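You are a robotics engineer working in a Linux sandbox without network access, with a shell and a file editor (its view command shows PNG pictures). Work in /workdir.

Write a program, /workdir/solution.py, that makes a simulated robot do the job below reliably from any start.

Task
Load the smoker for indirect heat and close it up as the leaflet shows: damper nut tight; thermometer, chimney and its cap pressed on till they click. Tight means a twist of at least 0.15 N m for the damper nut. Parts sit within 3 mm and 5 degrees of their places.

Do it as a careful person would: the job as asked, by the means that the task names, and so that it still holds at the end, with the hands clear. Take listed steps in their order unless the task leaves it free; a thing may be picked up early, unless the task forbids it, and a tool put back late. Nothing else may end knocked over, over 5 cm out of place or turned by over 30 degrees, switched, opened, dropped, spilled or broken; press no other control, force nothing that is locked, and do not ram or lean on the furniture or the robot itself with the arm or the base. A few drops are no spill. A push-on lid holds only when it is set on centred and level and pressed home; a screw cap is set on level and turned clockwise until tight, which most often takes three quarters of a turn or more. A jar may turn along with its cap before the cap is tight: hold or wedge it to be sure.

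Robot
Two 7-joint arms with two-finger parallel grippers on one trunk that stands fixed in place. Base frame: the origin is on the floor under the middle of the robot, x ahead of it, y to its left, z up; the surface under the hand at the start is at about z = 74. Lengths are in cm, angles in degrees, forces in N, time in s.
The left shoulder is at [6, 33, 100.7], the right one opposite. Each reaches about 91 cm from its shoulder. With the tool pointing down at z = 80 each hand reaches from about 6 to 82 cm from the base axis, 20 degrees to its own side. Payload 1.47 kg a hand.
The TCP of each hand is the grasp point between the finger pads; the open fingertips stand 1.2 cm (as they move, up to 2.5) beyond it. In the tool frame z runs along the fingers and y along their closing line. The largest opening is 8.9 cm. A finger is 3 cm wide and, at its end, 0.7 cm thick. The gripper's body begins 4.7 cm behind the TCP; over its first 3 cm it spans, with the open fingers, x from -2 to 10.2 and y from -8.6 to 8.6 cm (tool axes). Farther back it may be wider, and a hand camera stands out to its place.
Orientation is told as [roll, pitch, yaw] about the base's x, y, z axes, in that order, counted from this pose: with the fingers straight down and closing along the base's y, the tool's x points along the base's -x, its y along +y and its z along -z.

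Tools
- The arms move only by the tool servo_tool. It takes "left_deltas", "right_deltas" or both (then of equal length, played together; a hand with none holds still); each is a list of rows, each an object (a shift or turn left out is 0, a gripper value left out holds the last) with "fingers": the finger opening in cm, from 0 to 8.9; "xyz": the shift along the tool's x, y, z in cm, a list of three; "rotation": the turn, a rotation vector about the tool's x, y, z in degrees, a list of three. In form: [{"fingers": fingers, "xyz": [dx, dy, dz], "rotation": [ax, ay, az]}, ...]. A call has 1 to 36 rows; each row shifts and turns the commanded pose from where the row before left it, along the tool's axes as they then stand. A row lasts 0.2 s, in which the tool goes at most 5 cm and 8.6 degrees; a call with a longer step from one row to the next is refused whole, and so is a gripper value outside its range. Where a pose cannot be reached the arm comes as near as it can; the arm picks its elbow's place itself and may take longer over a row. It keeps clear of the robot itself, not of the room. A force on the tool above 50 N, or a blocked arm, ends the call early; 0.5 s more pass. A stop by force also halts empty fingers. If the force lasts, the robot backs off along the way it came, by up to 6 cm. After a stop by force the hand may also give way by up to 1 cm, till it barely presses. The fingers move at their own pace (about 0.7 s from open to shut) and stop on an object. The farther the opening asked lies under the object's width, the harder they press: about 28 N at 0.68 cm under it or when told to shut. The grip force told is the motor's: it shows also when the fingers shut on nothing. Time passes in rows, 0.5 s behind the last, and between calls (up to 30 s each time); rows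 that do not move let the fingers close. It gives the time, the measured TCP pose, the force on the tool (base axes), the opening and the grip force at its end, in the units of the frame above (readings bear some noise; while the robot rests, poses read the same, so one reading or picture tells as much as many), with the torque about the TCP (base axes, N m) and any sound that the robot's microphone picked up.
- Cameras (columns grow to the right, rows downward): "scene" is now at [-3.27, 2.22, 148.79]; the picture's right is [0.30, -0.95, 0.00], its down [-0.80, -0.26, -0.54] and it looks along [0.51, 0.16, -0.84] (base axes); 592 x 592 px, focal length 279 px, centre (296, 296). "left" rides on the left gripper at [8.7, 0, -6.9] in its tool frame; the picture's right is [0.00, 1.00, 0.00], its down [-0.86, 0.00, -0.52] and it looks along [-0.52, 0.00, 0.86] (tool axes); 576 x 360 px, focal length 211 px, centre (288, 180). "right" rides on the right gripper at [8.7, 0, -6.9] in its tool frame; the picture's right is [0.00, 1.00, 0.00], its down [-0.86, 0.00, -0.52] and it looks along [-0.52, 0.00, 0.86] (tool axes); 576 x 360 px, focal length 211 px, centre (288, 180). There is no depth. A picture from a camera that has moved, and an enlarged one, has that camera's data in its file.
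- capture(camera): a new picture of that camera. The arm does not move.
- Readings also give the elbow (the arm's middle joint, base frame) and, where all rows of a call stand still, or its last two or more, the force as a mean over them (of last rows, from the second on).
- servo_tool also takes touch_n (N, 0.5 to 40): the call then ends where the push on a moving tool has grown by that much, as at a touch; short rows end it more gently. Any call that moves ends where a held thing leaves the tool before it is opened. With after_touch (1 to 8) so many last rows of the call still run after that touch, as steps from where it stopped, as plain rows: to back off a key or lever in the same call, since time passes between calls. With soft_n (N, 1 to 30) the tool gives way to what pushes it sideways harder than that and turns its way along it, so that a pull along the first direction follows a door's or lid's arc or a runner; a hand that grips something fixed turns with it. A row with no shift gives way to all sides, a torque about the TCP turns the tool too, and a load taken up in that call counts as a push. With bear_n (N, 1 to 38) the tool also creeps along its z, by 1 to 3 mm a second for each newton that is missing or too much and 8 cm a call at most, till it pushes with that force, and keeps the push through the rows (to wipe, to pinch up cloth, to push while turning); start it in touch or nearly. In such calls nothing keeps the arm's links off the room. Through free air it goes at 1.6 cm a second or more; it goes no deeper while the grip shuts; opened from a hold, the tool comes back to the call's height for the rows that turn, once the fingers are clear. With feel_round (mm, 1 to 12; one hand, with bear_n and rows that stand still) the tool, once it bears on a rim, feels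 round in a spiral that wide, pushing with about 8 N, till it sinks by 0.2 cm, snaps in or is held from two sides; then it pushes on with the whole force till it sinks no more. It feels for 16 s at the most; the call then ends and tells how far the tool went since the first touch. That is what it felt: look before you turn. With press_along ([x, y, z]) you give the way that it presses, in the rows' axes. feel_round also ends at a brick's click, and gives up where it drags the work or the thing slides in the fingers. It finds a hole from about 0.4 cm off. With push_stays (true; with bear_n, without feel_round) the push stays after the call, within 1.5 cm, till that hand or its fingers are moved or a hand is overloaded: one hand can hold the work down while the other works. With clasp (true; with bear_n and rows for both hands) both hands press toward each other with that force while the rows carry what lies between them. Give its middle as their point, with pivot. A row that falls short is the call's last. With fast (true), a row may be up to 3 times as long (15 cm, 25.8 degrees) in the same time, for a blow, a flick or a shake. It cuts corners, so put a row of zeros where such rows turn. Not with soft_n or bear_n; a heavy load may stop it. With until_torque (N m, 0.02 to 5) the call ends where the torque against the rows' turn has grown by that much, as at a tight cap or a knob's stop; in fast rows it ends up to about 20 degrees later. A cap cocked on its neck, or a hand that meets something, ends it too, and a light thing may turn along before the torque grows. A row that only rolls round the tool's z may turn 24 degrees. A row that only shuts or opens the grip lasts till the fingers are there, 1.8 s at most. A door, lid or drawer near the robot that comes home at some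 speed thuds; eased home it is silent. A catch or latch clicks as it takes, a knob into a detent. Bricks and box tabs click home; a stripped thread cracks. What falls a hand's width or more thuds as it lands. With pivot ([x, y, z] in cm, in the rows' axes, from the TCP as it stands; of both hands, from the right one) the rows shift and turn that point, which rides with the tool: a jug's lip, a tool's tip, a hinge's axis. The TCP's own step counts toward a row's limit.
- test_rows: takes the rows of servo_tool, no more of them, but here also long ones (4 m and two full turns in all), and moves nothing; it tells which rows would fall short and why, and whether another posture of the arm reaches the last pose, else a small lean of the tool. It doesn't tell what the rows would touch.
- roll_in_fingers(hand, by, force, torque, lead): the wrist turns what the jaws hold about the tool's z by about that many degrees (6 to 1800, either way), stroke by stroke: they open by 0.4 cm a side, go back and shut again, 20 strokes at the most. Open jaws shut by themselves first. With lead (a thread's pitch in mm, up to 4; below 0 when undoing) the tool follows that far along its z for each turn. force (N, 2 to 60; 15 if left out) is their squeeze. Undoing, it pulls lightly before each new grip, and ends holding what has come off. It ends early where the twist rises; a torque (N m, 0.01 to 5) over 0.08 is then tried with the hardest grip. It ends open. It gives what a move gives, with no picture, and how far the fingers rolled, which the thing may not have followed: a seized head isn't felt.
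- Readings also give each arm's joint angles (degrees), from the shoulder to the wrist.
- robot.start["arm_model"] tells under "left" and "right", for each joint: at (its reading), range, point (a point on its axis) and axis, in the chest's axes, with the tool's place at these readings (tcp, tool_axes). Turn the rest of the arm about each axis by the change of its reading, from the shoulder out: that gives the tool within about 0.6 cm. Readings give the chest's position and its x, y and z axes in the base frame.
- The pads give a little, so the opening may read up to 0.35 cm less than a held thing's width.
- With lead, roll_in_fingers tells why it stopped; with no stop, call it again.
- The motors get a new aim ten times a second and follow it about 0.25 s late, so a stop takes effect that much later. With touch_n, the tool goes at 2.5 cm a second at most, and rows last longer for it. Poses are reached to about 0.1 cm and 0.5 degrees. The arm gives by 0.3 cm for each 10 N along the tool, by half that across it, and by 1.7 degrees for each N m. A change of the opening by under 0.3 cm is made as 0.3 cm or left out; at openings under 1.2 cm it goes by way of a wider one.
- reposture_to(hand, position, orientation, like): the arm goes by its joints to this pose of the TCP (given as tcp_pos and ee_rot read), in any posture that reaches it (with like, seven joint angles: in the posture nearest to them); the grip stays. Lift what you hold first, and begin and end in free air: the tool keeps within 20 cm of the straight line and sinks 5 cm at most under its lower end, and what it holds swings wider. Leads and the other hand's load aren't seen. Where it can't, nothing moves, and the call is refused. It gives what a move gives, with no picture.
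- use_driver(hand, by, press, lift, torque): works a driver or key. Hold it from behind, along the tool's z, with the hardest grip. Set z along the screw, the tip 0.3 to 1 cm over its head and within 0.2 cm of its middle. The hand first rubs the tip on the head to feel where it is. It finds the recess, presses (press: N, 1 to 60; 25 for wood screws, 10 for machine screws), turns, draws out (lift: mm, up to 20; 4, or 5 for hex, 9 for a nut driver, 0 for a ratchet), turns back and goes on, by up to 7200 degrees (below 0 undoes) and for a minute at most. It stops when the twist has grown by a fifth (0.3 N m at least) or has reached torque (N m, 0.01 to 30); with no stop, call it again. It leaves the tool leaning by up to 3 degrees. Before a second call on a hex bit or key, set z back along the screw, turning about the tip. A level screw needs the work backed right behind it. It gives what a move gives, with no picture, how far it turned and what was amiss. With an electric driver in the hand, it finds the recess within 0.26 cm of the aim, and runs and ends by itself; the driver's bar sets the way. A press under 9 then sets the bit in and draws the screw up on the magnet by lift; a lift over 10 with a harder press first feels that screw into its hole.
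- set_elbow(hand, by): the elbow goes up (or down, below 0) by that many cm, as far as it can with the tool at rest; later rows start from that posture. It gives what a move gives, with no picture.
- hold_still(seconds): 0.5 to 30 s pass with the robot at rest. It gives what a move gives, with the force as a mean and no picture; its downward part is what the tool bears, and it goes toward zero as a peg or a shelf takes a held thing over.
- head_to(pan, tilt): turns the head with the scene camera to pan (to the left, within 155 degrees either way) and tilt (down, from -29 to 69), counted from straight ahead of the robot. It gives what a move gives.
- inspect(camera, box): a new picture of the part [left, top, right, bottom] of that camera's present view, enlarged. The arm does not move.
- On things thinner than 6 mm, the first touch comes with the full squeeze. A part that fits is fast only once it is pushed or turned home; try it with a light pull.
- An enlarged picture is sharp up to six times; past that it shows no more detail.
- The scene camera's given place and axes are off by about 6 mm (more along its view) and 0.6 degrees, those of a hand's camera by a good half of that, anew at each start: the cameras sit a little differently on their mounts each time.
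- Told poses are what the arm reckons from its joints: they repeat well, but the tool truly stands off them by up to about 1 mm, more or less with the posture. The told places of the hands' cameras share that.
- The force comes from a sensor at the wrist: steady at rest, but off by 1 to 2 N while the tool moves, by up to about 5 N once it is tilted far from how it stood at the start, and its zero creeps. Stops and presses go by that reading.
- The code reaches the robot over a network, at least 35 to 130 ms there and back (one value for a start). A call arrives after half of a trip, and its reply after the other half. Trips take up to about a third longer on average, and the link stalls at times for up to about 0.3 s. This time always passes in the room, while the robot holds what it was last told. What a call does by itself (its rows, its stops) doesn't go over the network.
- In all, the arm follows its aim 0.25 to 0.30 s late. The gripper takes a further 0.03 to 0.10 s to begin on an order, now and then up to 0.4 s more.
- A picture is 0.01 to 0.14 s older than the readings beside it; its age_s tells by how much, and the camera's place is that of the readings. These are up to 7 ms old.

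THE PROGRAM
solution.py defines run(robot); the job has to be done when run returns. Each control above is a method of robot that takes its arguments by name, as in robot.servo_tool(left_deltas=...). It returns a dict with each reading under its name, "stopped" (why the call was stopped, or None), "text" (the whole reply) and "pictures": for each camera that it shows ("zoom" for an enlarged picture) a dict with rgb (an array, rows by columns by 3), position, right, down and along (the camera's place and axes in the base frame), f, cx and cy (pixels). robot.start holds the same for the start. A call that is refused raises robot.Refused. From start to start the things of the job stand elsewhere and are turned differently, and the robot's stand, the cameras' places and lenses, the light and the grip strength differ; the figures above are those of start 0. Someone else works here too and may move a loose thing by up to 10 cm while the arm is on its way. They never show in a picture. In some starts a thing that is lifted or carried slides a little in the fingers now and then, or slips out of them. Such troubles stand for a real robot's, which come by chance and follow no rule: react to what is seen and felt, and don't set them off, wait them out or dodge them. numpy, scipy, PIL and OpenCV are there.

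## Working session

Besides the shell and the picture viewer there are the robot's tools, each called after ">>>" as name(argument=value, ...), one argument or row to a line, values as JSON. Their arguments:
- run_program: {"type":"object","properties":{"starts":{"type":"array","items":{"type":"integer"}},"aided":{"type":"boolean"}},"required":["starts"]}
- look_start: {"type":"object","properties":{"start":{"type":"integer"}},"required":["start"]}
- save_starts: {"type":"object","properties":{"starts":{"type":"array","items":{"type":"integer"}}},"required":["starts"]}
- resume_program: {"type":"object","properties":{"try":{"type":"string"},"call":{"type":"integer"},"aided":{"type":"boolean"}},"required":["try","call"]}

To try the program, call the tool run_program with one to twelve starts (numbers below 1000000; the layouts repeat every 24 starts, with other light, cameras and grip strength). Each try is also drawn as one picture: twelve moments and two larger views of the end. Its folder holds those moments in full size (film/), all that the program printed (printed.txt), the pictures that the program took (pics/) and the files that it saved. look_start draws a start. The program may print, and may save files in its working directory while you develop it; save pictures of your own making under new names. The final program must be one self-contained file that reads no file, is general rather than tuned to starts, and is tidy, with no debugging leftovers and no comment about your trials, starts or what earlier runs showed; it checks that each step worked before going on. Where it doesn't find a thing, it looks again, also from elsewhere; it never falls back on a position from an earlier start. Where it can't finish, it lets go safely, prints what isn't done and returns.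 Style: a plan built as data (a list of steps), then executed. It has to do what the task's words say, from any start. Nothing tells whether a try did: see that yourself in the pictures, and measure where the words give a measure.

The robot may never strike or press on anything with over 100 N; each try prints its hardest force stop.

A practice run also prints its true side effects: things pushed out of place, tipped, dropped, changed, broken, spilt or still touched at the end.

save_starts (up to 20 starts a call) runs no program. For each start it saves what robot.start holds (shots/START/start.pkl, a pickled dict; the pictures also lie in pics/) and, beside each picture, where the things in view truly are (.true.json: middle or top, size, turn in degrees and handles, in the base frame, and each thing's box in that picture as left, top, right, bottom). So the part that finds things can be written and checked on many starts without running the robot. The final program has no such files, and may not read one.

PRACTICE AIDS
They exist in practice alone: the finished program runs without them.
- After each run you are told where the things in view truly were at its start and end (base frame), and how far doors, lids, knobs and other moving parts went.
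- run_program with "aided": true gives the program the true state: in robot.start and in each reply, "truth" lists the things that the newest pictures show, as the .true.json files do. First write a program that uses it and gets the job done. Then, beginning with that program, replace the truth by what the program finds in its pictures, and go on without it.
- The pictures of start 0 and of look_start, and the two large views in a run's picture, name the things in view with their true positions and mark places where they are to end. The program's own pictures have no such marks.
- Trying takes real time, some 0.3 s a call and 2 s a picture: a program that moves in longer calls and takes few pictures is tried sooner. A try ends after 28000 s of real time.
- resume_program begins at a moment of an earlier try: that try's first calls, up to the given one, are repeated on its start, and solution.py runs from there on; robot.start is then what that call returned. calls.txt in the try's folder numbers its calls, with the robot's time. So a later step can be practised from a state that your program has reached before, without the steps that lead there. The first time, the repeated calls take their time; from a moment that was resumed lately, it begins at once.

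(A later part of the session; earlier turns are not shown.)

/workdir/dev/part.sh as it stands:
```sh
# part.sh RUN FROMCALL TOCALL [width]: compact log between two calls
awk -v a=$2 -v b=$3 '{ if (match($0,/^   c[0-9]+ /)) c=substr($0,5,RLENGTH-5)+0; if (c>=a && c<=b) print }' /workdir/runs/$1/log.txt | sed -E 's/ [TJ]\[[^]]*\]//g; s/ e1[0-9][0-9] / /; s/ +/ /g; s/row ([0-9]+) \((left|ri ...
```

View /tmp/m.png

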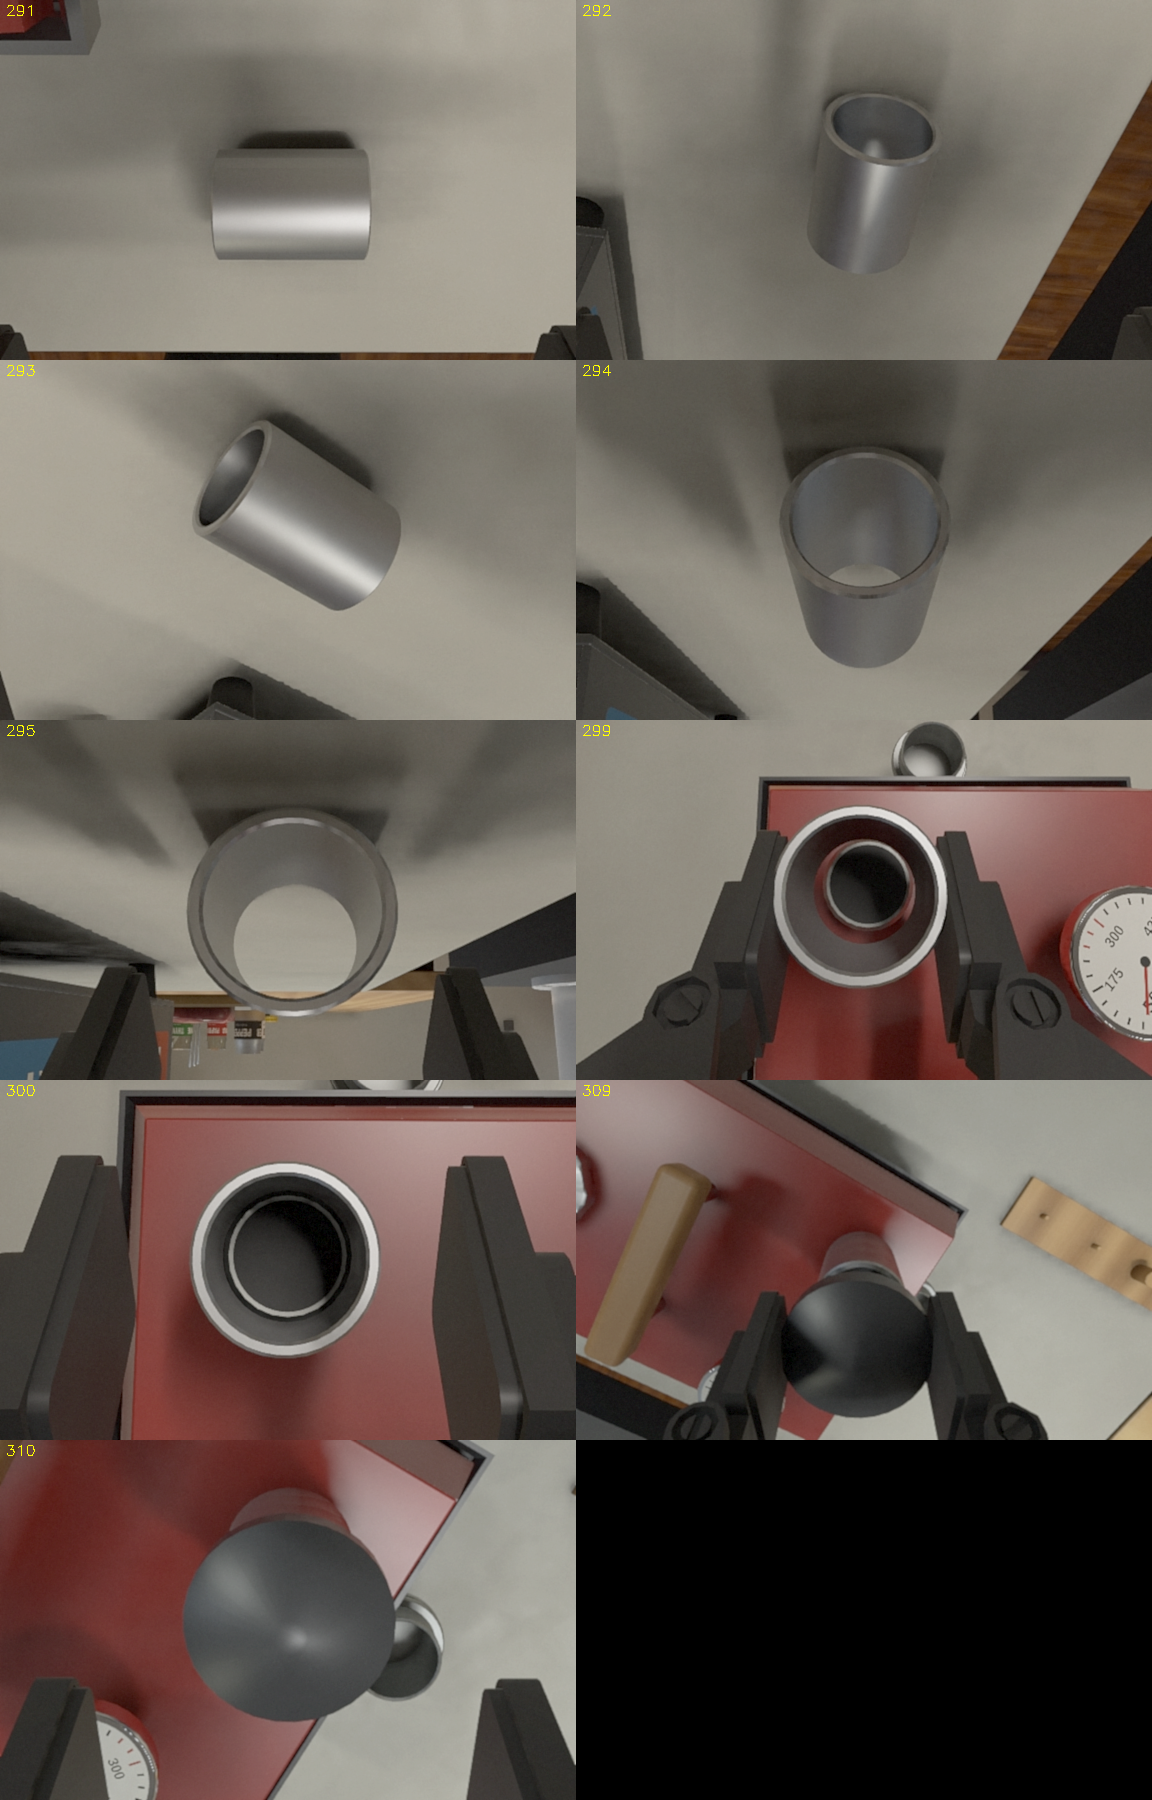

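```bash
cd /workdir; sh dev/part.sh 023_start35 150 215 170 | grep -vE "^ c[0-9]+ [0-9]+s . [0-9]+ p" | head -70
```

```text
 load v62 briquette at[ 0.02 -0. 1.91] s0.81 | true[ 0.04 -0.05 1.9 ] tilt 15 (est 14)
 c154 250s l 14 {'touch_n': 3} p[55.59,12.14,82.83] r[-25.8,-0.2,-179.8] F[-0.3,0.5,-0.6] w4.37 g21.8 
 load v63 briquette at[ 0.02 -0. 1.91] s0.00 | true[ 0.01 -0.07 1.94] tilt 14 (est 14)
 c156 251s l 2 {'touch_n': 3} p[55.51,12.09,82.61] r[-26.3,0.4,179.8] F[-0.2,0.6,-0.4] w4.37 g21.3 
 refit v64 briquette s0.80 n1 at[55.78 13.2 78.7 ] yaw -89.3 tilt 0.0 d[ 0.24 0.26 -0. ] | truth d[-0.02 -0. 0. ] yaw -90.0 tilt 0
 refit v64,65,66 briquette s0.66 n3 at[55.76 13.21 78.7 ] yaw -89.5 tilt 0.0 d[-0.01 0.02 -0. ] | truth d[-0.04 0.01 0. ] yaw -90.0 tilt 0
 refit v64,65,66 briquette s0.66 n6 at[55.76 13.21 78.7 ] yaw -89.5 tilt 0.0 d[0. 0. 0.] | truth d[-0.04 0.01 0. ] yaw -90.0 tilt 0
briquette: 0.35 cm and 0.5 degrees off its place
 TRUE offset briquette [-0.28 0.27 -0. ] yaw 0 tilt 0
 c170 271s l 14 {'touch_n': 2.5} p[55.41,12.16,83.03] r[-23.8,10.0,-179.6] F[-0.3,0.4,-0.3] w2.48 g0.1 row 7: TOUCH 
 c171 272s l 3 {'bear_n': 3} p[55.46,12.03,82.89] r[-24.0,10.0,-179.3] F[-0.1,-0.9,2.5] w2.48 g0.0 
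 c172 274s l 5 {'bear_n': 3} p[55.12,11.95,82.75] r[-23.7,10.2,179.8] F[-0.1,-0.4,1.6] w2.48 g0.3 
 c173 275s l 3 {'bear_n': 3} p[55.11,11.88,82.64] r[-23.7,10.2,179.8] F[0.1,-0.3,1.8] w2.48 g0.1 
 refit v67 briquette s0.78 n1 at[55.69 13.26 78.7 ] yaw -90.7 tilt 0.0 d[0.13 0.32 0. ] | truth d[ 0.09 -0.04 0. ] yaw -92.0 tilt 0
 refit v67,68,69 briquette s0.70 n3 at[55.63 13.29 78.7 ] yaw -91.7 tilt 0.0 d[-0.06 0.03 0. ] | truth d[ 0.03 -0.01 0. ] yaw -92.0 tilt 0
 refit v67,68,69 briquette s0.71 n6 at[55.63 13.29 78.7 ] yaw -91.7 tilt 0.0 d[0. 0. 0.] | truth d[ 0.03 -0.01 0. ] yaw -92.0 tilt 0
briquette: 0.36 cm and 1.7 degrees off its place
 TRUE offset briquette [-0.28 0.07 -0. ] yaw -2 tilt 0
 c186 296s l 15 {'touch_n': 2.5} p[54.93,13.0,82.93] r[16.0,9.8,-91.8] F[-0.5,-0.1,-0.3] w2.52 g0.1 row 10: TOUCH 
 c187 297s l 3 {'bear_n': 3} p[54.94,12.92,82.78] r[16.0,9.7,-91.9] F[-1.4,-0.1,2.2] w2.55 g0.4 
 c188 298s l 5 {'bear_n': 3} p[54.81,12.6,82.57] r[15.8,10.0,-90.0] F[-1.2,0.3,1.4] w2.55 g0.6 
 refit v70 briquette s0.67 n1 at[55.81 12.81 78.7 ] yaw -89.4 tilt 0.0 d[ 0.25 -0.13 0. ] | truth d[-0.09 -0.39 0. ] yaw -90.0 tilt 0
 refit v70,71,72 briquette s0.75 n3 at[55.83 13.28 78.7 ] yaw -89.8 tilt 0.0 d[ 0.02 0.47 -0. ] | truth d[-0.07 0.08 0. ] yaw -90.0 tilt 0
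 refit v70,71,72 briquette s0.76 n6 at[55.83 13.28 78.7 ] yaw -89.8 tilt 0.0 d[0. 0. 0.] | truth d[-0.07 0.08 0. ] yaw -90.0 tilt 0
briquette: 0.44 cm and 0.2 degrees off its place
 TRUE offset briquette [-0.28 0.27 -0. ] yaw 0 tilt 0
 c204 320s l 14 {'touch_n': 2.5} p[55.49,12.25,83.08] r[-23.9,10.2,-179.7] F[-0.3,0.3,-0.3] w2.44 g0.0 row 8: TOUCH 
 c205 322s l 3 {'bear_n': 3} p[55.44,12.11,82.84] r[-23.8,10.2,-179.8] F[-0.5,-0.8,2.4] w2.44 g0.0 
 c206 323s l 5 {'bear_n': 3} p[55.18,11.92,82.67] r[-23.9,10.2,-179.8] F[-0.1,-0.6,1.2] w2.48 g0.1 
 refit v73 briquette s0.80 n1 at[55.79 13.31 78.7 ] yaw -90.1 tilt 0.0 d[0.23 0.37 0. ] | truth d[-0.01 0.01 0. ] yaw -91.0 tilt 0
 refit v73,74,75 briquette s0.66 n3 at[55.78 13.34 78.7 ] yaw -90.2 tilt 0.0 d[-0.01 0.03 -0. ] | truth d[-0.02 0.04 0. ] yaw -91.0 tilt 0
 refit v73,74,75 briquette s0.67 n6 at[55.78 13.34 78.7 ] yaw -90.2 tilt 0.0 d[0. 0. 0.] | truth d[-0.02 0.04 0. ] yaw -91.0 tilt 0
briquette: 0.46 cm and 0.2 degrees off its place
 TRUE offset briquette [-0.28 0.17 -0. ] yaw -1 tilt 0
put the briquette in its place: the briquette is off its place
== step 2 put the briquette in its place call 215 t 332.8 real 462
```

```bash
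cd /workdir; sh dev/part.sh 023_start29 388 500 170 | head -110
```

```text
 c390 558s r 14 p[36.8,-5.05,89.26] r[-0.3,16.5,180.0] F[1.5,0.4,-0.1] w8.87 g0.1 
 c393 562s r 15 p[38.29,-9.79,88.38] r[0.1,-10.8,100.1] F[0.4,0.0,0.1] w8.87 g0.1 
 refit v115,116 heat baffle s0.81 n6 at[37.43 -4.92 77.17] yaw 1.0 tilt 0.0 d[-0.02 0.03 0. ] | truth d[ 0.03 -0.02 -0.03] yaw 1.0 tilt 0
 choose 0.3s heat baffle [37.43 -4.92 77.17] yaw 1 tilt 0 sup 0.81 right cost 1.10 open 2.1 drop 0.00 tilts 0/0/0 tip[-0. -2. 4.4] to [50.53 13.03 76.9 ]
 c398 570s r 29 p[37.44,-6.93,87.89] r[-0.2,0.1,-89.0] F[0.3,0.1,0.1] w2.09 g0.1 
 refit v117 heat baffle s0.85 n6 at[37.42 -4.91 77.17] yaw 1.1 tilt 0.0 d[-0.01 0. 0. ] | truth d[ 0.02 -0.01 -0.03] yaw 1.0 tilt 0
 c400 574s r 12 {'touch_n': 4} p[37.47,-6.91,83.53] r[-0.2,0.1,-89.0] F[0.4,0.0,0.4] w2.09 g0.1 
 refit v118 heat baffle s0.84 n6 at[37.42 -4.92 77.17] yaw 1.1 tilt 0.0 d[ 0. -0.01 -0. ] | truth d[ 0.02 -0.02 -0.03] yaw 1.0 tilt 0
 c402 576s r 7 {'touch_n': 4} p[37.41,-6.92,80.82] r[0.3,-0.4,-89.1] F[0.4,-0.1,0.4] w2.09 g0.0 
 c403 578s r 2 p[37.42,-6.92,80.8] r[0.3,-0.4,-89.0] F[0.4,-0.2,0.4] w0.29 g25.5 
 c405 579s r 3 p[37.5,-6.91,81.8] r[0.4,-0.4,-89.0] F[0.3,0.0,-1.8] w0.29 g25.1 
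 c406 580s r 3 p[37.49,-6.94,84.82] r[0.4,-0.4,-89.1] F[0.4,0.1,-2.0] w0.29 g25.1 
 load v120 heat baffle at[ 2.05 -0. 3.62] s0.77 | true[1.93 0.06 3.62] tilt 0 (est 1)
 c409 585s r 19 p[48.42,13.02,93.83] r[-0.2,0.1,-179.4] F[0.6,-0.1,-1.6] w0.29 g25.9 
 load v121 heat baffle at[1.94 0.05 3.22] s0.65 SLID d[-0.11 0.05 -0.4 ] r[-0.4 -0. 0.2] | true[1.99 0.08 3.93] tilt 2 (est 1)
 c411 586s r 2 p[48.52,13.03,93.85] r[-0.2,0.0,-179.4] F[0.4,-0.1,-1.6] w0.29 g25.3 
 c412 588s r 2 p[48.62,13.07,93.75] r[-0.2,0.0,-179.4] F[0.5,-0.1,-1.9] w0.29 g25.4 
 c413 588s r 2 p[48.6,13.08,93.92] r[-0.2,0.1,-179.4] F[0.5,0.0,-1.8] w0.29 g25.2 
 c414 591s r 8 {'touch_n': 3} p[48.55,12.94,90.85] r[-0.2,0.0,-179.9] F[0.5,-0.1,-1.7] w0.29 g24.7 
 load v122 heat baffle at[1.94 0.05 3.22] s0.75 | true[1.95 0.01 3.89] tilt 2 (est 1)
 c416 592s r 2 p[48.59,13.07,90.8] r[-0.2,0.0,-179.9] F[0.5,-0.1,-1.9] w0.29 g25.3 
 c417 598s r 36 {'touch_n': 3} p[48.59,13.02,86.94] r[-0.2,-0.1,-179.6] F[0.5,-1.0,-1.8] w0.29 g25.1 row 26: TOUCH 
 c418 599s r 2 p[48.63,13.04,87.55] r[-0.1,-0.1,-179.6] F[-0.2,-1.2,-2.3] w0.32 g25.4 
 load v123 heat baffle at[1.94 0.05 3.22] s0.72 | true[1.97 0.1 3.87] tilt 3 (est 1)
 c420 600s r 2 p[48.63,13.04,87.55] r[-0.1,-0.1,-179.6] F[-0.6,-1.3,-2.2] w0.32 g25.1 
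 c421 601s r 2 p[48.64,13.08,87.57] r[0.0,-0.3,-179.7] F[-3.7,-2.3,-1.5] w0.32 g25.2 
 c422 602s r 2 p[48.64,13.08,87.55] r[-0.1,-0.2,-179.7] F[-4.4,-2.2,-0.5] w0.32 g25.2 
 c423 604s r 29 {'touch_n': 3} p[48.64,13.04,87.55] r[-0.1,-0.2,-179.6] F[-2.3,-1.3,-1.6] w0.32 g25.5 row 3: TOUCH 
 c424 605s r 2 p[48.7,13.04,88.01] r[-0.1,-0.6,-179.5] F[-2.6,-1.2,-3.1] w0.32 g25.0 
 load v124 heat baffle at[1.94 0.05 3.22] s0.94 | true[1.95 0.08 3.92] tilt 3 (est 1)
 c426 606s r 2 p[48.64,13.05,88.2] r[-0.4,0.4,-179.8] F[-1.2,-0.9,-1.4] w0.32 g24.9 
 c427 607s r 2 p[48.52,13.03,87.99] r[-0.3,0.5,-179.8] F[0.3,-1.0,-1.7] w0.29 g24.8 
 c428 608s r 2 p[48.43,13.0,88.0] r[-0.4,0.6,-179.7] F[1.5,-0.5,-2.4] w0.29 g25.3 
 c429 613s r 32 {'touch_n': 3} p[48.37,13.0,84.71] r[-0.8,0.3,-179.9] F[0.3,-1.0,-1.9] w0.32 g25.3 row 22: TOUCH 
 c430 614s r 2 p[48.46,13.04,85.29] r[-0.6,0.3,-179.9] F[0.4,-1.7,-1.8] w0.29 g25.4 
 load v125 heat baffle at[1.94 0.05 3.22] s0.79 | true[1.92 0.05 3.93] tilt 2 (est 1)
 c432 616s r 2 p[48.54,12.95,85.34] r[-1.0,0.3,-179.9] F[0.4,1.8,-1.4] w0.29 g25.1 
 c433 617s r 2 p[48.55,12.99,85.31] r[-0.4,-0.1,-179.6] F[0.2,4.1,-1.6] w0.32 g25.9 
 c434 618s r 2 p[48.54,12.96,85.32] r[-0.6,0.0,-179.7] F[1.0,7.0,-2.3] w0.32 g25.8 
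 c435 619s r 15 {'touch_n': 3} p[48.51,12.96,85.24] r[-0.7,-0.2,-179.8] F[0.0,1.4,-2.3] w0.32 g25.5 row 4: TOUCH 
 c436 620s r 2 p[48.53,12.96,85.86] r[-0.7,-0.2,-179.7] F[0.5,0.4,-1.7] w0.29 g25.5 
 load v126 heat baffle at[1.94 0.05 3.22] s0.92 | true[1.99 0.07 3.96] tilt 3 (est 1)
 c438 622s r 2 p[48.57,13.08,85.82] r[-0.3,-0.3,-179.9] F[-1.3,-2.7,-1.4] w0.32 g25.6 
 c439 623s r 2 p[48.57,13.09,85.82] r[-0.1,-0.3,-179.9] F[-2.8,-6.4,-0.1] w0.29 g25.4 
 c440 624s r 2 p[48.57,13.12,85.82] r[0.3,-0.3,-179.9] F[-5.4,-10.4,0.6] w0.29 g24.8 
 c441 625s r 18 {'touch_n': 3} p[48.57,13.11,85.77] r[0.3,-0.3,-180.0] F[-0.3,-0.9,-1.5] w0.29 g25.1 row 3: TOUCH 
 c442 626s r 2 p[48.56,13.12,86.4] r[0.3,-0.4,-180.0] F[0.2,-0.3,-1.9] w0.29 g24.9 
 load v127 heat baffle at[1.94 0.05 3.22] s0.94 | true[1.99 0.04 3.92] tilt 3 (est 1)
 c444 627s r 2 p[48.61,13.1,86.36] r[-0.1,-0.3,-179.8] F[-5.3,-2.8,-0.5] w0.32 g24.7 
 c445 628s r 2 p[48.61,13.11,86.37] r[-0.1,-0.4,-179.7] F[-8.6,-3.5,0.7] w0.32 g25.2 
 c446 630s r 2 p[48.62,13.12,86.36] r[0.1,-0.6,-179.7] F[-13.4,-5.1,2.3] w0.32 g25.3 
 c447 633s r 22 {'touch_n': 3} p[48.83,13.07,84.55] r[-0.2,-0.2,-179.9] F[-0.6,-0.7,-0.3] w0.29 g25.2 row 15: TOUCH 
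 c448 634s r 2 p[48.79,13.06,85.09] r[-0.2,-0.5,-179.8] F[-2.0,-0.5,-2.6] w0.29 g25.4 
 load v128 heat baffle at[2.08 0.08 3.04] s0.72 SLID d[ 0.14 0.03 -0.18] r[-0.1 6.9 -0.1] | true[2.04 0.02 3.59] tilt 6 (est 6)
 c450 636s r 2 p[48.79,13.0,85.26] r[-0.4,-6.4,-179.6] F[2.8,-0.4,-1.8] w0.29 g25.0 
 c451 637s r 2 p[48.81,13.06,85.19] r[-0.4,-6.2,-179.9] F[5.7,-1.0,-0.8] w0.29 g25.2 
 c452 638s r 2 p[48.81,13.04,85.16] r[-0.4,-6.5,-179.9] F[10.3,1.6,-2.0] w0.29 g25.4 
 c453 639s r 14 {'touch_n': 3} p[48.81,13.04,85.13] r[-0.5,-6.7,-179.9] F[0.3,-0.2,-2.0] w0.29 g25.2 row 4: TOUCH 
 c454 640s r 2 p[48.8,13.02,85.72] r[-0.6,-6.7,-179.8] F[0.4,-0.2,-1.7] w0.29 g24.8 
 load v129 heat baffle at[2.08 0.08 3.04] s0.86 | true[2.01 0.06 3.52] tilt 1 (est 1)
 c456 641s r 2 p[49.02,12.92,85.76] r[-0.7,-6.7,-179.9] F[-0.8,1.9,-1.2] w0.29 g25.5 
 c457 642s r 2 p[49.02,12.91,85.76] r[-0.9,-6.7,-179.8] F[-0.2,4.1,-1.3] w0.29 g24.9 
 c458 644s r 2 p[49.01,12.9,85.76] r[-1.0,-6.7,-179.8] F[-0.1,5.6,-2.0] w0.29 g24.9 
 c459 645s r 18 {'touch_n': 3} p[49.01,12.92,85.69] r[-1.1,-6.7,-179.8] F[0.1,3.8,-2.1] w0.29 g25.2 row 3: TOUCH 
 c460 646s r 2 p[48.96,12.89,86.33] r[-1.0,-6.6,-179.8] F[0.3,5.8,-3.2] w0.29 g24.7 
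 load v130 heat baffle at[2.08 0.08 3.04] s0.83 | true[ 2.06 -0.02 3.53] tilt 1 (est 1)
 c462 647s r 2 p[48.79,12.9,86.43] r[-0.7,-6.5,-179.8] F[2.3,7.4,-2.3] w0.29 g24.6 
 c463 648s r 2 p[48.78,12.88,86.45] r[-0.9,-6.4,-179.8] F[6.4,9.3,-2.6] w0.29 g24.8 
 c464 649s r 2 p[48.78,12.87,86.45] r[-0.9,-6.4,-179.7] F[7.5,11.4,-2.4] w0.32 g25.2 
 c465 651s r 22 {'touch_n': 3} p[48.78,12.89,86.47] r[-1.0,-6.4,-179.8] F[-0.3,1.4,-1.9] w0.29 g25.1 row 4: TOUCH 
 c466 652s r 2 p[48.79,12.9,87.02] r[-1.0,-6.5,-179.7] F[0.1,0.3,-1.7] w0.29 g25.6 
 load v131 heat baffle at[2.08 0.08 3.04] s0.91 | true[ 2.02 -0.01 3.54] tilt 1 (est 1)
 c468 653s r 2 p[49.03,13.11,86.96] r[0.0,-7.0,-180.0] F[-1.4,-3.5,-1.8] w0.29 g25.1 
 c469 654s r 2 p[49.03,13.15,86.97] r[0.4,-7.0,179.9] F[-2.5,-6.5,-1.6] w0.29 g25.4 
 c470 655s r 2 p[49.03,13.13,86.95] r[0.0,-6.9,-179.9] F[-3.0,-8.5,-2.0] w0.32 g25.5 
 c471 656s r 25 {'touch_n': 3} p[49.03,13.11,86.98] r[0.0,-7.0,-180.0] F[-0.5,-1.2,-1.7] w0.29 g25.7 row 3: TOUCH 
 c472 658s r 2 p[49.0,13.08,87.49] r[0.0,-7.0,-180.0] F[-0.3,-0.7,-1.7] w0.29 g25.4 
 load v132 heat baffle at[2.08 0.08 3.04] s0.86 | true[2.01 0.04 3.59] tilt 0 (est 1)
 c474 659s r 2 p[48.84,13.14,87.48] r[0.4,-6.9,179.9] F[0.9,-4.0,-1.3] w0.29 g25.2 
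 c475 660s r 2 p[48.83,13.11,87.48] r[-0.3,-6.6,-179.9] F[1.5,-6.5,-1.2] w0.32 g24.5 
 c476 661s r 2 p[48.83,13.13,87.48] r[-0.1,-6.6,180.0] F[4.8,-7.9,-1.3] w0.32 g25.1 
 c477 662s r 28 {'touch_n': 3} p[48.83,13.12,87.48] r[0.1,-6.6,180.0] F[0.0,-1.2,-2.3] w0.29 g25.2 row 3: TOUCH 
 c478 663s r 2 p[48.81,13.13,88.1] r[0.2,-6.7,180.0] F[0.4,-2.0,-1.4] w0.29 g25.7 
 load v133 heat baffle at[2.08 0.08 3.04] s0.81 | true[2.03 0.04 3.58] tilt 0 (est 1)
 c480 665s r 2 p[48.86,13.09,88.1] r[-0.3,-6.9,-180.0] F[-0.8,-2.0,-2.3] w0.29 g25.2 
 c481 668s r 32 {'touch_n': 3} p[48.94,13.06,85.77] r[-0.5,-6.6,-179.9] F[-0.3,-1.3,-2.0] w0.29 g25.4 row 17: TOUCH 
 c482 670s r 2 p[48.98,13.05,86.38] r[-0.6,-6.7,-179.8] F[0.5,-2.7,-2.3] w0.32 g24.8 
 load v134 heat baffle at[2.08 0.08 3.04] s0.93 | true[1.98 0.03 3.56] tilt 0 (est 1)
 c484 671s r 2 p[48.81,13.05,86.39] r[-0.7,-6.7,-179.8] F[1.9,-1.7,-2.5] w0.32 g25.3 
 c485 672s r 21 {'touch_n': 3} p[48.81,13.07,86.31] r[-0.5,-6.6,-179.9] F[0.8,-2.7,-1.2] w0.29 g25.2 row 4: TOUCH 
 c486 673s r 2 p[48.81,13.04,86.82] r[-0.7,-6.6,-179.7] F[2.4,-1.8,-3.1] w0.32 g25.2 
 load v135 heat baffle at[2.08 0.08 3.04] s0.96 | true[2.02 0.02 3.52] tilt 0 (est 1)
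 c488 675s r 5 p[48.65,13.17,91.44] r[-0.9,-6.8,-179.3] F[0.0,-0.1,-1.8] w0.29 g25.1 
 c490 680s r 20 p[37.4,-6.62,85.48] r[-0.3,-7.3,-89.4] F[0.0,-0.2,-2.0] w0.29 g25.9 
 load v136 heat baffle at[2.08 0.08 3.04] s0.66 | true[ 1.96 -0.01 3.6 ] tilt 1 (est 1)
 c492 681s r 2 p[37.4,-6.67,85.49] r[-0.5,-6.7,-88.5] F[0.2,0.1,-1.9] w0.29 g25.2 
 c493 688s r 35 {'touch_n': 3} p[37.34,-6.62,80.99] r[-0.5,-6.7,-88.5] F[0.2,0.2,-1.8] w0.29 g25.7 row 30: TOUCH 
 c494 689s r 2 p[37.38,-6.56,80.92] r[-0.4,-6.7,-88.7] F[0.2,0.2,0.0] w1.39 g0.0 
 c495 691s r 4 p[37.38,-6.59,82.98] r[-0.4,-6.6,-88.7] F[0.2,0.1,0.1] w1.39 g0.0 
 c496 692s r 4 p[37.39,-6.57,88.96] r[-0.4,-6.6,-88.8] F[0.1,0.1,-0.2] w1.39 g0.1 
 refit v137 heat baffle s0.82 n1 at[37.2 -5.04 77.17] yaw 1.0 tilt 0.0 d[-0.23 -0.13 -0. ] | truth d[-0. -0.04 -0.03] yaw 1.0 tilt 0
put the heat baffle in its place: the heat baffle does not go down
== step 11 put the heat baffle in its place call 497 t 692.3 real 929
 c499 698s r 17 p[51.26,6.87,106.21] r[-0.1,31.1,-80.1] F[0.4,-0.3,0.4] w8.87 g0.1 
```

```bash
cd /workdir; cat dev/drops.py; python dev/drops.py 02 briq 2>&1 | head -70
```

```text
"""where dropped parts land, in the tool's level axes (x across, y closing; y sign so that the hand leans to +y)"""
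from fake import *
import re,glob
for f in sorted(glob.glob(f'/workdir/runs/{sys.argv[1]}*/log.txt')):
    d=f[:-7]
    for s in open(f).read().split('== step ')[1:]:
        if sys.argv[2] not in s[:60] or 'TRUE offset' not in s: continue
        ch=re.findall(r'drop ([\d.]+) tilts (\S+) tip\[(.*?)\]',s)[-1]; L=s.split('\n')
        i=max(k for k,l in enumerate(L) if l.startswith('  load v')); v=int(re.search(r'v(\d+)',L[i])[1]); true=np.array(re.search(r'true\[(.*?)\]',L[i])[1].split(),float); tt=re.search(r'tilt (\S+)',L[i])[1]
        est=np.array(re.search(r'at\[(.*?)\]',L[i])[1].split(),float)
        j=next(k for k in range(i,len(L)) if re.search(r' g0\.[0-3] ',L[k])); m=re.search(r'p(\[.*?\]) r(\[.*?\])',L[j]); p,r=eval(m[1]),eval(m[2])
        P=frame(*p); P[:3,:3]=Rotation.from_euler('xyz',r,degrees=True).as_matrix(); P=P@DOWN
        v2=int(re.search(r'refit v(\d+)','\n'.join(L[j:]))[1]); tr=pickle.load(open(f'{d}v{v2:03d}.pkl','rb'))['truth']; a=apply(P,true)
        x=min(tr,key=lambda x:length(np.array(x['centre'])-a)); move=np.array(x['centre'])-a
        y=unit(P[:3,1]*[1,1,0]); up=-P[:3,2]; y*=np.sign(up@y+1e-6); xx=np.cross(y,[0,0,1]); xx*=np.sign(up@xx+1e-6)
        print(d[-3:-1],s[:2],'drop',ch[0],ch[1],'tipz',ch[2].split()[2],'roll %.0f pitch %.0f'%(np.degrees(np.arcsin(up@y)),np.degrees(np.arcsin(up@xx))),'tilt',tt,'esterr',(est-true).round(2),'move',np.array([move@xx,move@y,move[2]]).round(2),re.search(r'TRUE offset \D*(\[.*)',s)[1])
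25 2  drop 0.20 0/0/0 tipz 1. roll 0 pitch 4 tilt 0 esterr [-0.36 -0.01  0.06] move [-0.2   0.1  -0.31] [-0.08 -0.09 -0.  ] yaw 2 tilt 0
25 3  drop 0.20 0/0/0 tipz 1. roll 1 pitch 8 tilt 0 esterr [-0.34  0.02  0.08] move [-0.29  0.09 -1.04] [ 0.18 -0.15 -0.  ] yaw -5 tilt 0
25 4  drop 1.69 16/28/14 tipz 1.01 roll 26 pitch 11 tilt 14 esterr [-0.11 -0.04  0.06] move [-0.09 -0.17 -1.77] [ 0.13  0.13 -0.  ] yaw -1 tilt 0
25 5  drop 1.69 16/28/14 tipz 1.01 roll 25 pitch 11 tilt 15 esterr [-0.01 -0.02  0.08] move [-0.28 -0.62 -1.76] [-0.39 -0.32 -0.  ] yaw -1 tilt 0
27 2  drop 0.20 0/0/0 tipz 1. roll 0 pitch 0 tilt 1 esterr [ 0.08  0.   -0.01] move [-0.06 -0.01 -0.13] [ 0.12  0.   -0.  ] yaw 0 tilt 0
27 3  drop 0.20 0/0/0 tipz 1. roll 0 pitch 0 tilt 0 esterr [-0.09 -0.05  0.05] move [-0.02  0.03 -0.29] [-0.22  0.   -0.  ] yaw 1 tilt 0
27 4  drop 2.28 12/26/14 tipz 1.01 roll 26 pitch 0 tilt 14 esterr [ 0.   -0.03  0.04] move [-0.03  0.41 -2.36] [ 0.32 -0.03 -0.  ] yaw 0 tilt 0
27 5  drop 1.69 16/28/14 tipz 1.01 roll 25 pitch 11 tilt 12 esterr [ 0.08 -0.01  0.01] move [ 0.06 -0.43 -1.74] [-0.38 -0.07 -0.  ] yaw 0 tilt 0
27 6  drop 1.40 12/12/0 tipz 1.01 roll 12 pitch 0 tilt 1 esterr [-0.07 -0.06  0.01] move [-0.03  0.24 -1.41] [ 0.28 -0.03 -0.  ] yaw -1 tilt 0
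27 7  drop 1.36 12/12/0 tipz 1.01 roll 6 pitch 10 tilt 1 esterr [ 0.02 -0.03  0.06] move [ 0.07 -0.35 -1.39] [-0.32  0.03 -0.  ] yaw 0 tilt 0
28 2  drop 0.20 0/0/0 tipz 1. roll 0 pitch 2 tilt 2 esterr [ 0.07  0.   -0.02] move [-0.08  0.06 -0.09] [-0.18  0.05 -0.  ] yaw -1 tilt 0
28 3  drop 0.20 0/0/0 tipz 1. roll 0 pitch 0 tilt 0 esterr [0.04 0.   0.08] move [-0.03 -0.02 -0.3 ] [-0.12 -0.06 -0.  ] yaw -1 tilt 0
28 4  drop 1.69 16/28/14 tipz 1.01 roll 25 pitch 11 tilt 14 esterr [ 0.12 -0.04  0.03] move [-0.02 -0.06 -1.82] [-0.07  0.12 -0.  ] yaw -3 tilt 0
28 5  drop 1.69 16/28/14 tipz 1.01 roll 25 pitch 11 tilt 14 esterr [-0.02  0.08  0.04] move [-0.14 -0.21 -1.76] [-0.29 -0.12 -0.  ] yaw -1 tilt 0
28 6  drop 1.11 6/6/0 tipz 1. roll 6 pitch 6 tilt 6 esterr [-0.13  0.07  0.09] move [-0.11 -0.4  -1.7 ] [-0.3  -0.29 -0.  ] yaw 0 tilt 0
32 2  drop 0.20 0/0/0 tipz 1. roll 0 pitch 5 tilt 1 esterr [-0.33  0.02  0.03] move [ 0.03 -0.02 -0.93] [ 0.32  0.   -0.  ] yaw 3 tilt 0
32 3  drop 0.20 0/0/0 tipz 1. roll 0 pitch 1 tilt 1 esterr [-0.04 -0.03  0.01] move [-0.02  0.   -0.18] [-0.02 -0.1  -0.  ] yaw 0 tilt 0
32 4  drop 1.69 16/28/14 tipz 1.01 roll 26 pitch 11 tilt 14 esterr [-0.03  0.02  0.04] move [-0.11 -0.01 -1.76] [ 0.02  0.07 -0.  ] yaw -5 tilt 0
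32 5  drop 1.85 12/26/14 tipz 1.01 roll 26 pitch 0 tilt 13 esterr [-0.03 -0.01  0.07] move [-0.01  0.1  -1.99] [ 0.12  0.03 -0.  ] yaw 0 tilt 0
32 6  drop 1.36 12/12/0 tipz 1.01 roll 6 pitch 10 tilt 0 esterr [-0.01 -0.02  0.05] move [ 0.04 -0.22 -1.45] [-0.32 -0.13 -0.  ] yaw 1 tilt 0
32 7  drop 1.35 21/8/14 tipz 1.03 roll 6 pitch 6 tilt 14 esterr [-0.08  0.01  0.02] move [ 0.08 -0.3  -1.47] [-0.32  0.23 -0.  ] yaw 0 tilt 0
28 2  drop 1.21 6/20/14 tipz 1. roll 20 pitch 0 tilt 15 esterr [0.05 0.   0.  ] move [ 0.15 -0.28 -1.31] [-0.26 -0.03 -0.  ] yaw 3 tilt 0
28 3  drop 2.42 12/26/14 tipz 1.01 roll 26 pitch 1 tilt 17 esterr [0.02 0.02 0.06] move [-0.33  0.24 -2.43] [ 0.31 -0.35 -0.  ] yaw 0 tilt 0
28 4  drop 1.57 0/0/0 tipz 1. roll 0 pitch 0 tilt 1 esterr [0.04 0.02 0.07] move [ 0.02 -0.02 -1.59] [-0.08 -0.09 -0.  ] yaw 1 tilt 0
28 5  drop 0.20 0/0/0 tipz 1. roll 0 pitch 0 tilt 0 esterr [0.06 0.04 0.01] move [ 0.01 -0.07 -0.24] [-0.01 -0.11 -0.  ] yaw 0 tilt 0
28 7  drop 1.66 0/0/0 tipz 1. roll 0 pitch -0 tilt 0 esterr [ 0.   -0.01  0.01] move [-0.02  0.04 -1.7 ] [ 0.06 -0.08 -0.  ] yaw 1 tilt 0
32 2  drop 1.69 16/28/14 tipz 1.01 roll 25 pitch 10 tilt 14 esterr [ 0.01 -0.02  0.01] move [ 0.22 -0.07 -1.72] [-0.08 -0.23 -0.  ] yaw -1 tilt 0
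32 3  drop 2.28 12/26/14 tipz 1.01 roll 26 pitch 0 tilt 14 esterr [ 0.07  0.02 -0.01] move [ 0.07  0.4  -2.25] [ 0.32 -0.07 -0.  ] yaw 1 tilt 0
32 4  drop 1.66 0/0/0 tipz 1. roll 0 pitch 0 tilt 0 esterr [ 0.04 -0.01 -0.06] move [ 0.01 -0.05 -1.6 ] [-0.08  0.   -0.  ] yaw 1 tilt 0
32 5  drop 0.45 10/10/0 tipz 1.01 roll -0 pitch 10 tilt 0 esterr [-0.04  0.    0.02] move [-0.05  0.04 -0.4 ] [-0.02  0.   -0.  ] yaw 0 tilt 0
32 6  drop 2.23 30/30/0 tipz 1.05 roll 0 pitch 30 tilt 0 esterr [-0.08  0.01  0.06] move [ 0.09 -0.03 -2.3 ] [-0.02 -0.03 -0.  ] yaw -1 tilt 0
32 7  drop 2.64 20/20/0 tipz 0.74 roll -0 pitch 20 tilt 0 esterr [ 0.02 -0.04  0.02] move [-0.01  0.1  -2.6 ] [ 0.08  0.03 -0.  ] yaw -3 tilt 0
t0 2  drop 2.35 12/26/14 tipz 0.91 roll 26 pitch 0 tilt 13 esterr [-0.02 -0.07  0.02] move [-0.04  0.16 -2.35] [ 0.32  0.07 -0.  ] yaw 0 tilt 0
t0 3  drop 1.81 12/26/14 tipz 0.91 roll 26 pitch 0 tilt 13 esterr [-0.13  0.07 -0.05] move [-0.25  0.03 -1.78] [ 0.24  0.27 -0.  ] yaw -1 tilt 0
29 2  drop 2.27 12/26/14 tipz 0.91 roll 26 pitch 0 tilt 14 esterr [0.07 0.03 0.08] move [ 0.01 -0.01 -2.35] [-0.08 -0.03 -0.  ] yaw 0 tilt 0
29 3  drop 1.89 12/26/14 tipz 0.91 roll 26 pitch 0 tilt 14 esterr [ 0.09 -0.04  0.08] move [-0.11  0.06 -2.03] [ 0.02  0.13 -0.  ] yaw 0 tilt 0
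29 4  drop 2.15 0/0/0 tipz 0.5 roll 0 pitch 0 tilt 1 esterr [-0.02 -0.06  0.07] move [-0.04 -0.23 -2.21] [ 0.02  0.3  -0.  ] yaw 0 tilt 0
29 5  drop 0.94 10/10/0 tipz 0.51 roll -0 pitch 10 tilt 0 esterr [-0.01 -0.06  0.02] move [-0.15 -0.09 -0.98] [-0.22  0.1  -0.  ] yaw -1 tilt 0
29 6  drop 1.99 10/10/0 tipz 0.51 roll 0 pitch 10 tilt 0 esterr [ 0.06 -0.02  0.05] move [-0.06 -0.01 -2.05] [-0.12  0.07 -0.  ] yaw 2 tilt 0
29 7  drop 2.26 10/10/0 tipz 0.51 roll 0 pitch 10 tilt 1 esterr [ 0.19 -0.06 -0.06] move [ 0.   -0.02 -2.26] [-0.02  0.03 -0.  ] yaw 0 tilt 0
31 2  drop 2.12 12/26/14 tipz 0.91 roll 26 pitch 0 tilt 15 esterr [ 0.03 -0.05  0.04] move [ 0.   -0.15 -2.18] [-0.12  0.09 -0.  ] yaw 1 tilt 0
31 3  drop 2.26 12/26/14 tipz 0.91 roll 26 pitch 0 tilt 14 esterr [-0.06 -0.04  0.01] move [-0.06  0.3  -2.32] [ 0.34  0.03 -0.  ] yaw 0 tilt 0
31 4  drop 2.13 0/0/0 tipz 0.5 roll 0 pitch 0 tilt 1 esterr [ 0.   -0.03  0.01] move [-0.02  0.05 -2.16] [ 0.12 -0.1  -0.  ] yaw 2 tilt 0
31 5  drop 0.70 0/0/0 tipz 0.5 roll 0 pitch 0 tilt 1 esterr [ 0.04 -0.04  0.02] move [-0.06  0.01 -0.76] [ 0.17  0.03 -0.  ] yaw 1 tilt 0
31 6  drop 1.96 0/0/0 tipz 0.5 roll 0 pitch 0 tilt 0 esterr [ 0.   -0.01  0.  ] move [ 0.   -0.   -1.96] [ 0.07 -0.03 -0.  ] yaw 0 tilt 0
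31 7  drop 1.73 0/0/0 tipz 0.5 roll 0 pitch 0 tilt 1 esterr [-0.07 -0.04 -0.05] move [ 0.06 -0.01 -1.74] [ 0.27  0.08 -0.  ] yaw 1 tilt 0
35 2  drop 2.15 12/26/14 tipz 0.91 roll 26 pitch 0 tilt 14 esterr [ 0.01  0.07 -0.03] move [-0.26 -0.2  -2.2 ] [-0.28  0.27 -0.  ] yaw 0 tilt 0
```

```bash
cd /workdir; grep -E "^   c4(1[7-9]|2[0-6]) " runs/023_start31/log.txt | cut -c1-330; sh dev/part.sh 023_start35 0 105 200 | grep -E "search|refit|==" | cut -c1-260 | head -50
```

```text
   c417 590s l 33  p[25.95,52.04,109.89] r[-0.3,0.2,99.9] F[0.0,-0.1,-0.3] T[0.01,-0.01,0.0] w8.88 g0.0 J[15,-52,-33,127,-26,99,-91] e122  
   c419 598s r 33  p[47.78,7.68,93.42] r[0.0,0.3,-75.3] F[0.1,0.2,0.4] T[-0.04,0.04,0.0] w2.04 g0.0 J[-90,-38,119,90,34,72,-82] e122  
   c420 599s r 4  p[47.76,7.75,89.02] r[-0.1,-0.3,-75.4] F[0.0,0.1,0.4] T[-0.02,0.03,-0.01] w2.04 g0.1 J[-91,-41,121,93,37,68,-83] e121  
   c421 600s r 2  p[47.86,7.74,89.1] r[-0.1,-0.3,-75.4] F[-0.1,0.0,0.4] T[-0.02,0.01,0.0] w2.04 g0.1 J[-91,-41,121,93,37,68,-83] e121  
   c422 602s r 5 {'touch_n': 4} p[47.79,7.72,87.32] r[-0.1,0.2,-75.4] F[0.0,0.4,0.4] T[-0.06,0.03,-0.01] w2.04 g0.0 J[-91,-42,122,95,39,66,-84] e121  
   c423 603s r 2  p[47.8,7.72,87.3] r[0.3,0.2,-75.4] F[-0.4,0.1,0.2] T[0.0,-0.2,-0.04] w0.85 g27.2 J[-91,-42,122,95,39,65,-84] e121  
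   c424 607s r 16  p[44.99,7.29,87.54] r[2.1,0.1,-76.4] F[26.5,3.7,-6.4] T[0.1,-0.62,-0.19] w0.81 g27.8 J[-82,-38,118,103,37,60,-82] e122  
   c425 609s r 2  p[44.98,7.29,87.52] r[2.6,0.1,-76.4] F[-0.1,0.5,0.4] T[-0.07,0.02,-0.01] w1.36 g0.1 J[-82,-38,118,104,37,60,-82] e122  
   c426 610s r 4  p[43.61,7.67,89.33] r[0.1,0.2,-75.7] F[0.0,0.3,0.4] T[-0.05,0.02,-0.01] w1.36 g0.0 J[-81,-36,117,102,36,64,-80] e123  
== step 0 find the parts call 0 t 0 real 0
 search 2 least 0.55 4.8s: lid [52.06 35.06 79.15] yaw -89 tilt 0 sup 0.77; firebox [50.53 0.71 81.44] yaw -90 tilt 0 sup 0.54
 search 7 least 0.55 7.2s: drip pan [ 32.68 -35.18 76.08] yaw 0 tilt 0 sup 0.82; cooking grate [ 50.82 -32.02 75.92] yaw 91 tilt 0 sup 0.76; hickory stick [33.18 0.12 75.18] yaw 160 tilt 0 sup 0.74; b
 search 1 least 0.55 0.7s: heat baffle [ 36.99 -14.08 77.17] yaw -0 tilt 0 sup 0.73
 search 12 least 0.55 6.7s: briquette [37.13 11.48 75.4 ] yaw 1 tilt 0 sup 0.92; briquette [36.21 17.82 75.4 ] yaw 70 tilt 0 sup 0.90; briquette [31.83 27.36 75.4 ] yaw 4 tilt 0 sup 0.90; briquette [2
 search 3 least 0.43 3.4s: grease cup [74.43 16.72 76.25] yaw -1 tilt 0 sup 0.50
 search 2 least 0.33 2.9s: chimney pipe [87.7 31.84 75.95] yaw 94 tilt 90 sup 0.42
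 refit v24,23,25,26 firebox s0.63 n6 at[50.51 0.74 81.44] yaw -90.0 tilt 0.0 d[ 0.01 -0. -0. ] | truth d[0.01 0.14 0.09] yaw -90.0 tilt 0
 refit v28,26,27,22 fittings board s0.72 n6 at[ 65.36 -32.34 75.5 ] yaw -91.1 tilt 0.0 d[0.01 0.02 0. ]
 refit v20,18,19,17 charcoal basket s0.55 n6 at[33.62 41.01 76.96] yaw 173.4 tilt 0.0 d[ 0.01 0.02 -0. ] | truth d[-0.08 0.01 -0.04] yaw 173.0 tilt 0
 refit v24,18,23,17 briquette s0.91 n6 at[37.1 11.55 75.4 ] yaw 0.1 tilt 0.0 d[ 0.01 0. -0. ] | truth d[-0. 0.05 -0. ] yaw -90.0 tilt 0
 refit v18,24,17,23 briquette s0.91 n6 at[36.19 17.9 75.4 ] yaw 69.5 tilt 0.0 d[-0. 0. -0.] | truth d[-0.01 0. 0. ] yaw -111.0 tilt 0
 refit v18,17,23,19 briquette s0.88 n6 at[31.82 27.47 75.4 ] yaw 4.0 tilt 0.0 d[-0. 0.02 -0. ] | truth d[ 0.02 -0.03 0. ] yaw -86.0 tilt 0
 refit v18,24,17,23 briquette s0.87 n6 at[28.67 20.98 75.4 ] yaw -2.6 tilt 0.0 d[ 0.01 -0.01 -0. ] | truth d[-0.03 -0.02 0. ] yaw -93.0 tilt 0
 refit v24,18,23,17 briquette s0.88 n6 at[30.34 10.11 75.4 ] yaw 17.7 tilt 0.0 d[ 0. 0. -0.] | truth d[ 0.04 0.01 -0. ] yaw -72.0 tilt 0
 refit v30,32,18,29 briquette s0.91 n6 at[67.18 29.28 75.4 ] yaw -1.3 tilt 0.0 d[-0. 0. -0.] | truth d[-0.02 0.08 -0. ] yaw -1.0 tilt 0
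 refit v24,23,21,17 hickory stick s0.77 n6 at[33.14 0.23 75.18] yaw 159.2 tilt 0.0 d[ 0.01 0.02 -0. ] | truth d[ 0.04 0.03 -0.02] yaw -21.0 tilt 0
 refit v32,26,24,31 hickory stick s0.76 n6 at[66.03 6.53 75.18] yaw 28.6 tilt 0.0 d[ 0.01 -0.01 -0. ] | truth d[ 0.03 0.13 -0.02] yaw -151.0 tilt 0
 refit v22,21,31,17 drip pan s0.70 n6 at[ 32.57 -35.13 76.08] yaw 0.4 tilt 0.0 d[-0.02 -0. -0. ] | truth d[ 0.07 -0.13 -0.02] yaw 1.0 tilt 0
 refit v22,24,21,23 heat baffle s0.87 n6 at[ 36.93 -14.02 77.17] yaw -0.3 tilt 0.0 d[ 0. 0. -0.] | truth d[ 0.03 0.08 -0.03] yaw 0.0 tilt 0
 refit v32,26,30,18 grease cup s0.52 n6 at[74.36 16.71 76.25] yaw -4.5 tilt 0.0 d[ 0.01 0.01 -0. ]
 refit v22,28,21,27 cooking grate s0.83 n6 at[ 50.72 -31.94 75.92] yaw 91.6 tilt 0.0 d[0.08 0.01 0. ] | truth d[0.02 0.06 0.02] yaw -89.0 tilt 0
 refit v22,21,23,24 brisket s0.72 n6 at[ 29.63 -17.96 76. ] yaw 165.4 tilt 0.0 d[ 0.02 -0.02 -0. ] | truth d[ 0.03 0.04 -0. ] yaw 165.0 tilt 0
 refit v18,30,17,29 lid s0.78 n6 at[52. 35.11 79.15] yaw -89.3 tilt 0.0 d[-0.03 -0. -0. ] | truth d[ 0. 0.01 -0.05] yaw -89.0 tilt 0
 refit v26,32,28,24 vent damper s0.72 n6 at[67.93 -6.31 74.4 ] yaw 64.7 tilt 0.0 d[ 0.01 -0.01 0. ] | truth d[0.03 0.09 0. ] yaw -115.0 tilt 0
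 refit v26,32,24,25 damper nut s0.76 n6 at[74.93 2.72 74.8 ] yaw -0.3 tilt 0.0 d[-0. 0. -0.]
 refit v28,26,27,25 thermometer s0.58 n6 at[ 75.69 -32.35 75.55] yaw 0.7 tilt 0.0 d[-0. 0.01 -0. ]
 refit v29,31,17,25 chimney pipe GONE s0.30 n5 at[87.63 31.83 75.95] yaw 93.4 tilt 90.0 d[0. 0. 0.]
 search 2 least 0.55 3.1s: 
 search 2 least 0.43 3.1s: 
 search 2 least 0.33 3.0s: 
 refit v40,39,33,34 firebox s0.55 n6 at[50.5 0.73 81.44] yaw -90.0 tilt 0.0 d[-0. -0.01 -0. ] | truth d[-0. 0.13 0.09] yaw -90.0 tilt 0
 refit v44,38,43,42 fittings board s0.75 n6 at[ 65.36 -32.33 75.5 ] yaw -91.1 tilt 0.0 d[-0. 0. 0.]
 refit v36,35,33,34 charcoal basket s0.60 n6 at[33.62 41.01 76.96] yaw 173.4 tilt 0.0 d[-0.01 0. -0. ] | truth d[-0.08 0.01 -0.04] yaw 173.0 tilt 0
 refit v34,40,33,39 briquette s0.93 n6 at[37.09 11.54 75.4 ] yaw -0.0 tilt 0.0 d[-0.01 -0. -0. ] | truth d[-0.01 0.04 -0. ] yaw -90.0 tilt 0
 refit v34,33,39,35 briquette s0.91 n6 at[36.18 17.89 75.4 ] yaw 69.4 tilt 0.0 d[-0.01 -0. -0. ] | truth d[-0.02 -0.01 -0. ] yaw -111.0 tilt 0
 refit v34,36,33,35 briquette s0.90 n6 at[31.8 27.45 75.4 ] yaw 3.9 tilt 0.0 d[-0.01 -0.01 -0. ] | truth d[ 0. -0.05 0. ] yaw -86.0 tilt 0
 refit v34,33,35,39 briquette s0.91 n6 at[28.63 20.97 75.4 ] yaw -2.6 tilt 0.0 d[-0.04 0. -0. ] | truth d[-0.07 -0.03 -0. ] yaw -93.0 tilt 0
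 refit v34,40,33,39 briquette s0.92 n6 at[30.32 10.1 75.4 ] yaw 17.5 tilt 0.0 d[-0.01 -0. -0. ] | truth d[ 0.02 0. -0. ] yaw -72.0 tilt 0
 refit v46,48,45,33 briquette s0.90 n6 at[67.19 29.28 75.4 ] yaw -1.4 tilt 0.0 d[-0. 0. -0.] | truth d[-0.01 0.08 -0. ] yaw -1.0 tilt 0
 refit v40,34,39,33 hickory stick s0.79 n6 at[33.13 0.2 75.18] yaw 159.2 tilt 0.0 d[ 0. -0.02 -0. ] | truth d[ 0.03 -0. -0.02] yaw -21.0 tilt 0
 refit v48,46,34,40 hickory stick s0.79 n6 at[66.02 6.53 75.18] yaw 28.6 tilt 0.0 d[-0. 0.01 -0. ] | truth d[ 0.02 0.13 -0.02] yaw -151.0 tilt 0
 refit v38,37,33,34 drip pan s0.79 n6 at[ 32.57 -35.13 76.08] yaw 0.3 tilt 0.0 d[ 0.01 0.01 -0. ] | truth d[ 0.07 -0.13 -0.02] yaw 1.0 tilt 0
 refit v40,39,37,38 heat baffle s0.81 n6 at[ 36.92 -14.03 77.17] yaw -0.3 tilt 0.0 d[-0. -0. -0.] | truth d[ 0.02 0.07 -0.03] yaw 0.0 tilt 0
 refit v48,46,47,45 grease cup s0.52 n6 at[74.38 16.72 76.25] yaw -6.6 tilt 0.0 d[0.01 0.01 0. ]
 refit v38,37,43,47 cooking grate s0.74 n6 at[ 50.73 -31.93 75.92] yaw 91.6 tilt 0.0 d[0.02 0.01 0. ] | truth d[0.03 0.07 0.02] yaw -89.0 tilt 0
 refit v40,38,39,37 brisket s0.77 n6 at[ 29.6 -17.94 76. ] yaw 164.9 tilt 0.0 d[-0.02 0.03 -0. ] | truth d[ 0. 0.06 -0. ] yaw 165.0 tilt 0
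 refit v36,35,45,47 lid s0.80 n6 at[52.01 35.11 79.15] yaw -89.3 tilt 0.0 d[ 0. 0. -0.] | truth d[ 0.01 0.01 -0.05] yaw -89.0 tilt 0
 refit v42,48,41,40 vent damper s0.72 n6 at[67.92 -6.3 74.4 ] yaw 64.8 tilt 0.0 d[-0. 0.01 -0. ] | truth d[0.02 0.1 0. ] yaw -115.0 tilt 0
 refit v48,42,47,41 damper nut s0.72 n6 at[74.94 2.72 74.8 ] yaw -0.2 tilt 0.0 d[ 0.01 0. -0. ]
```

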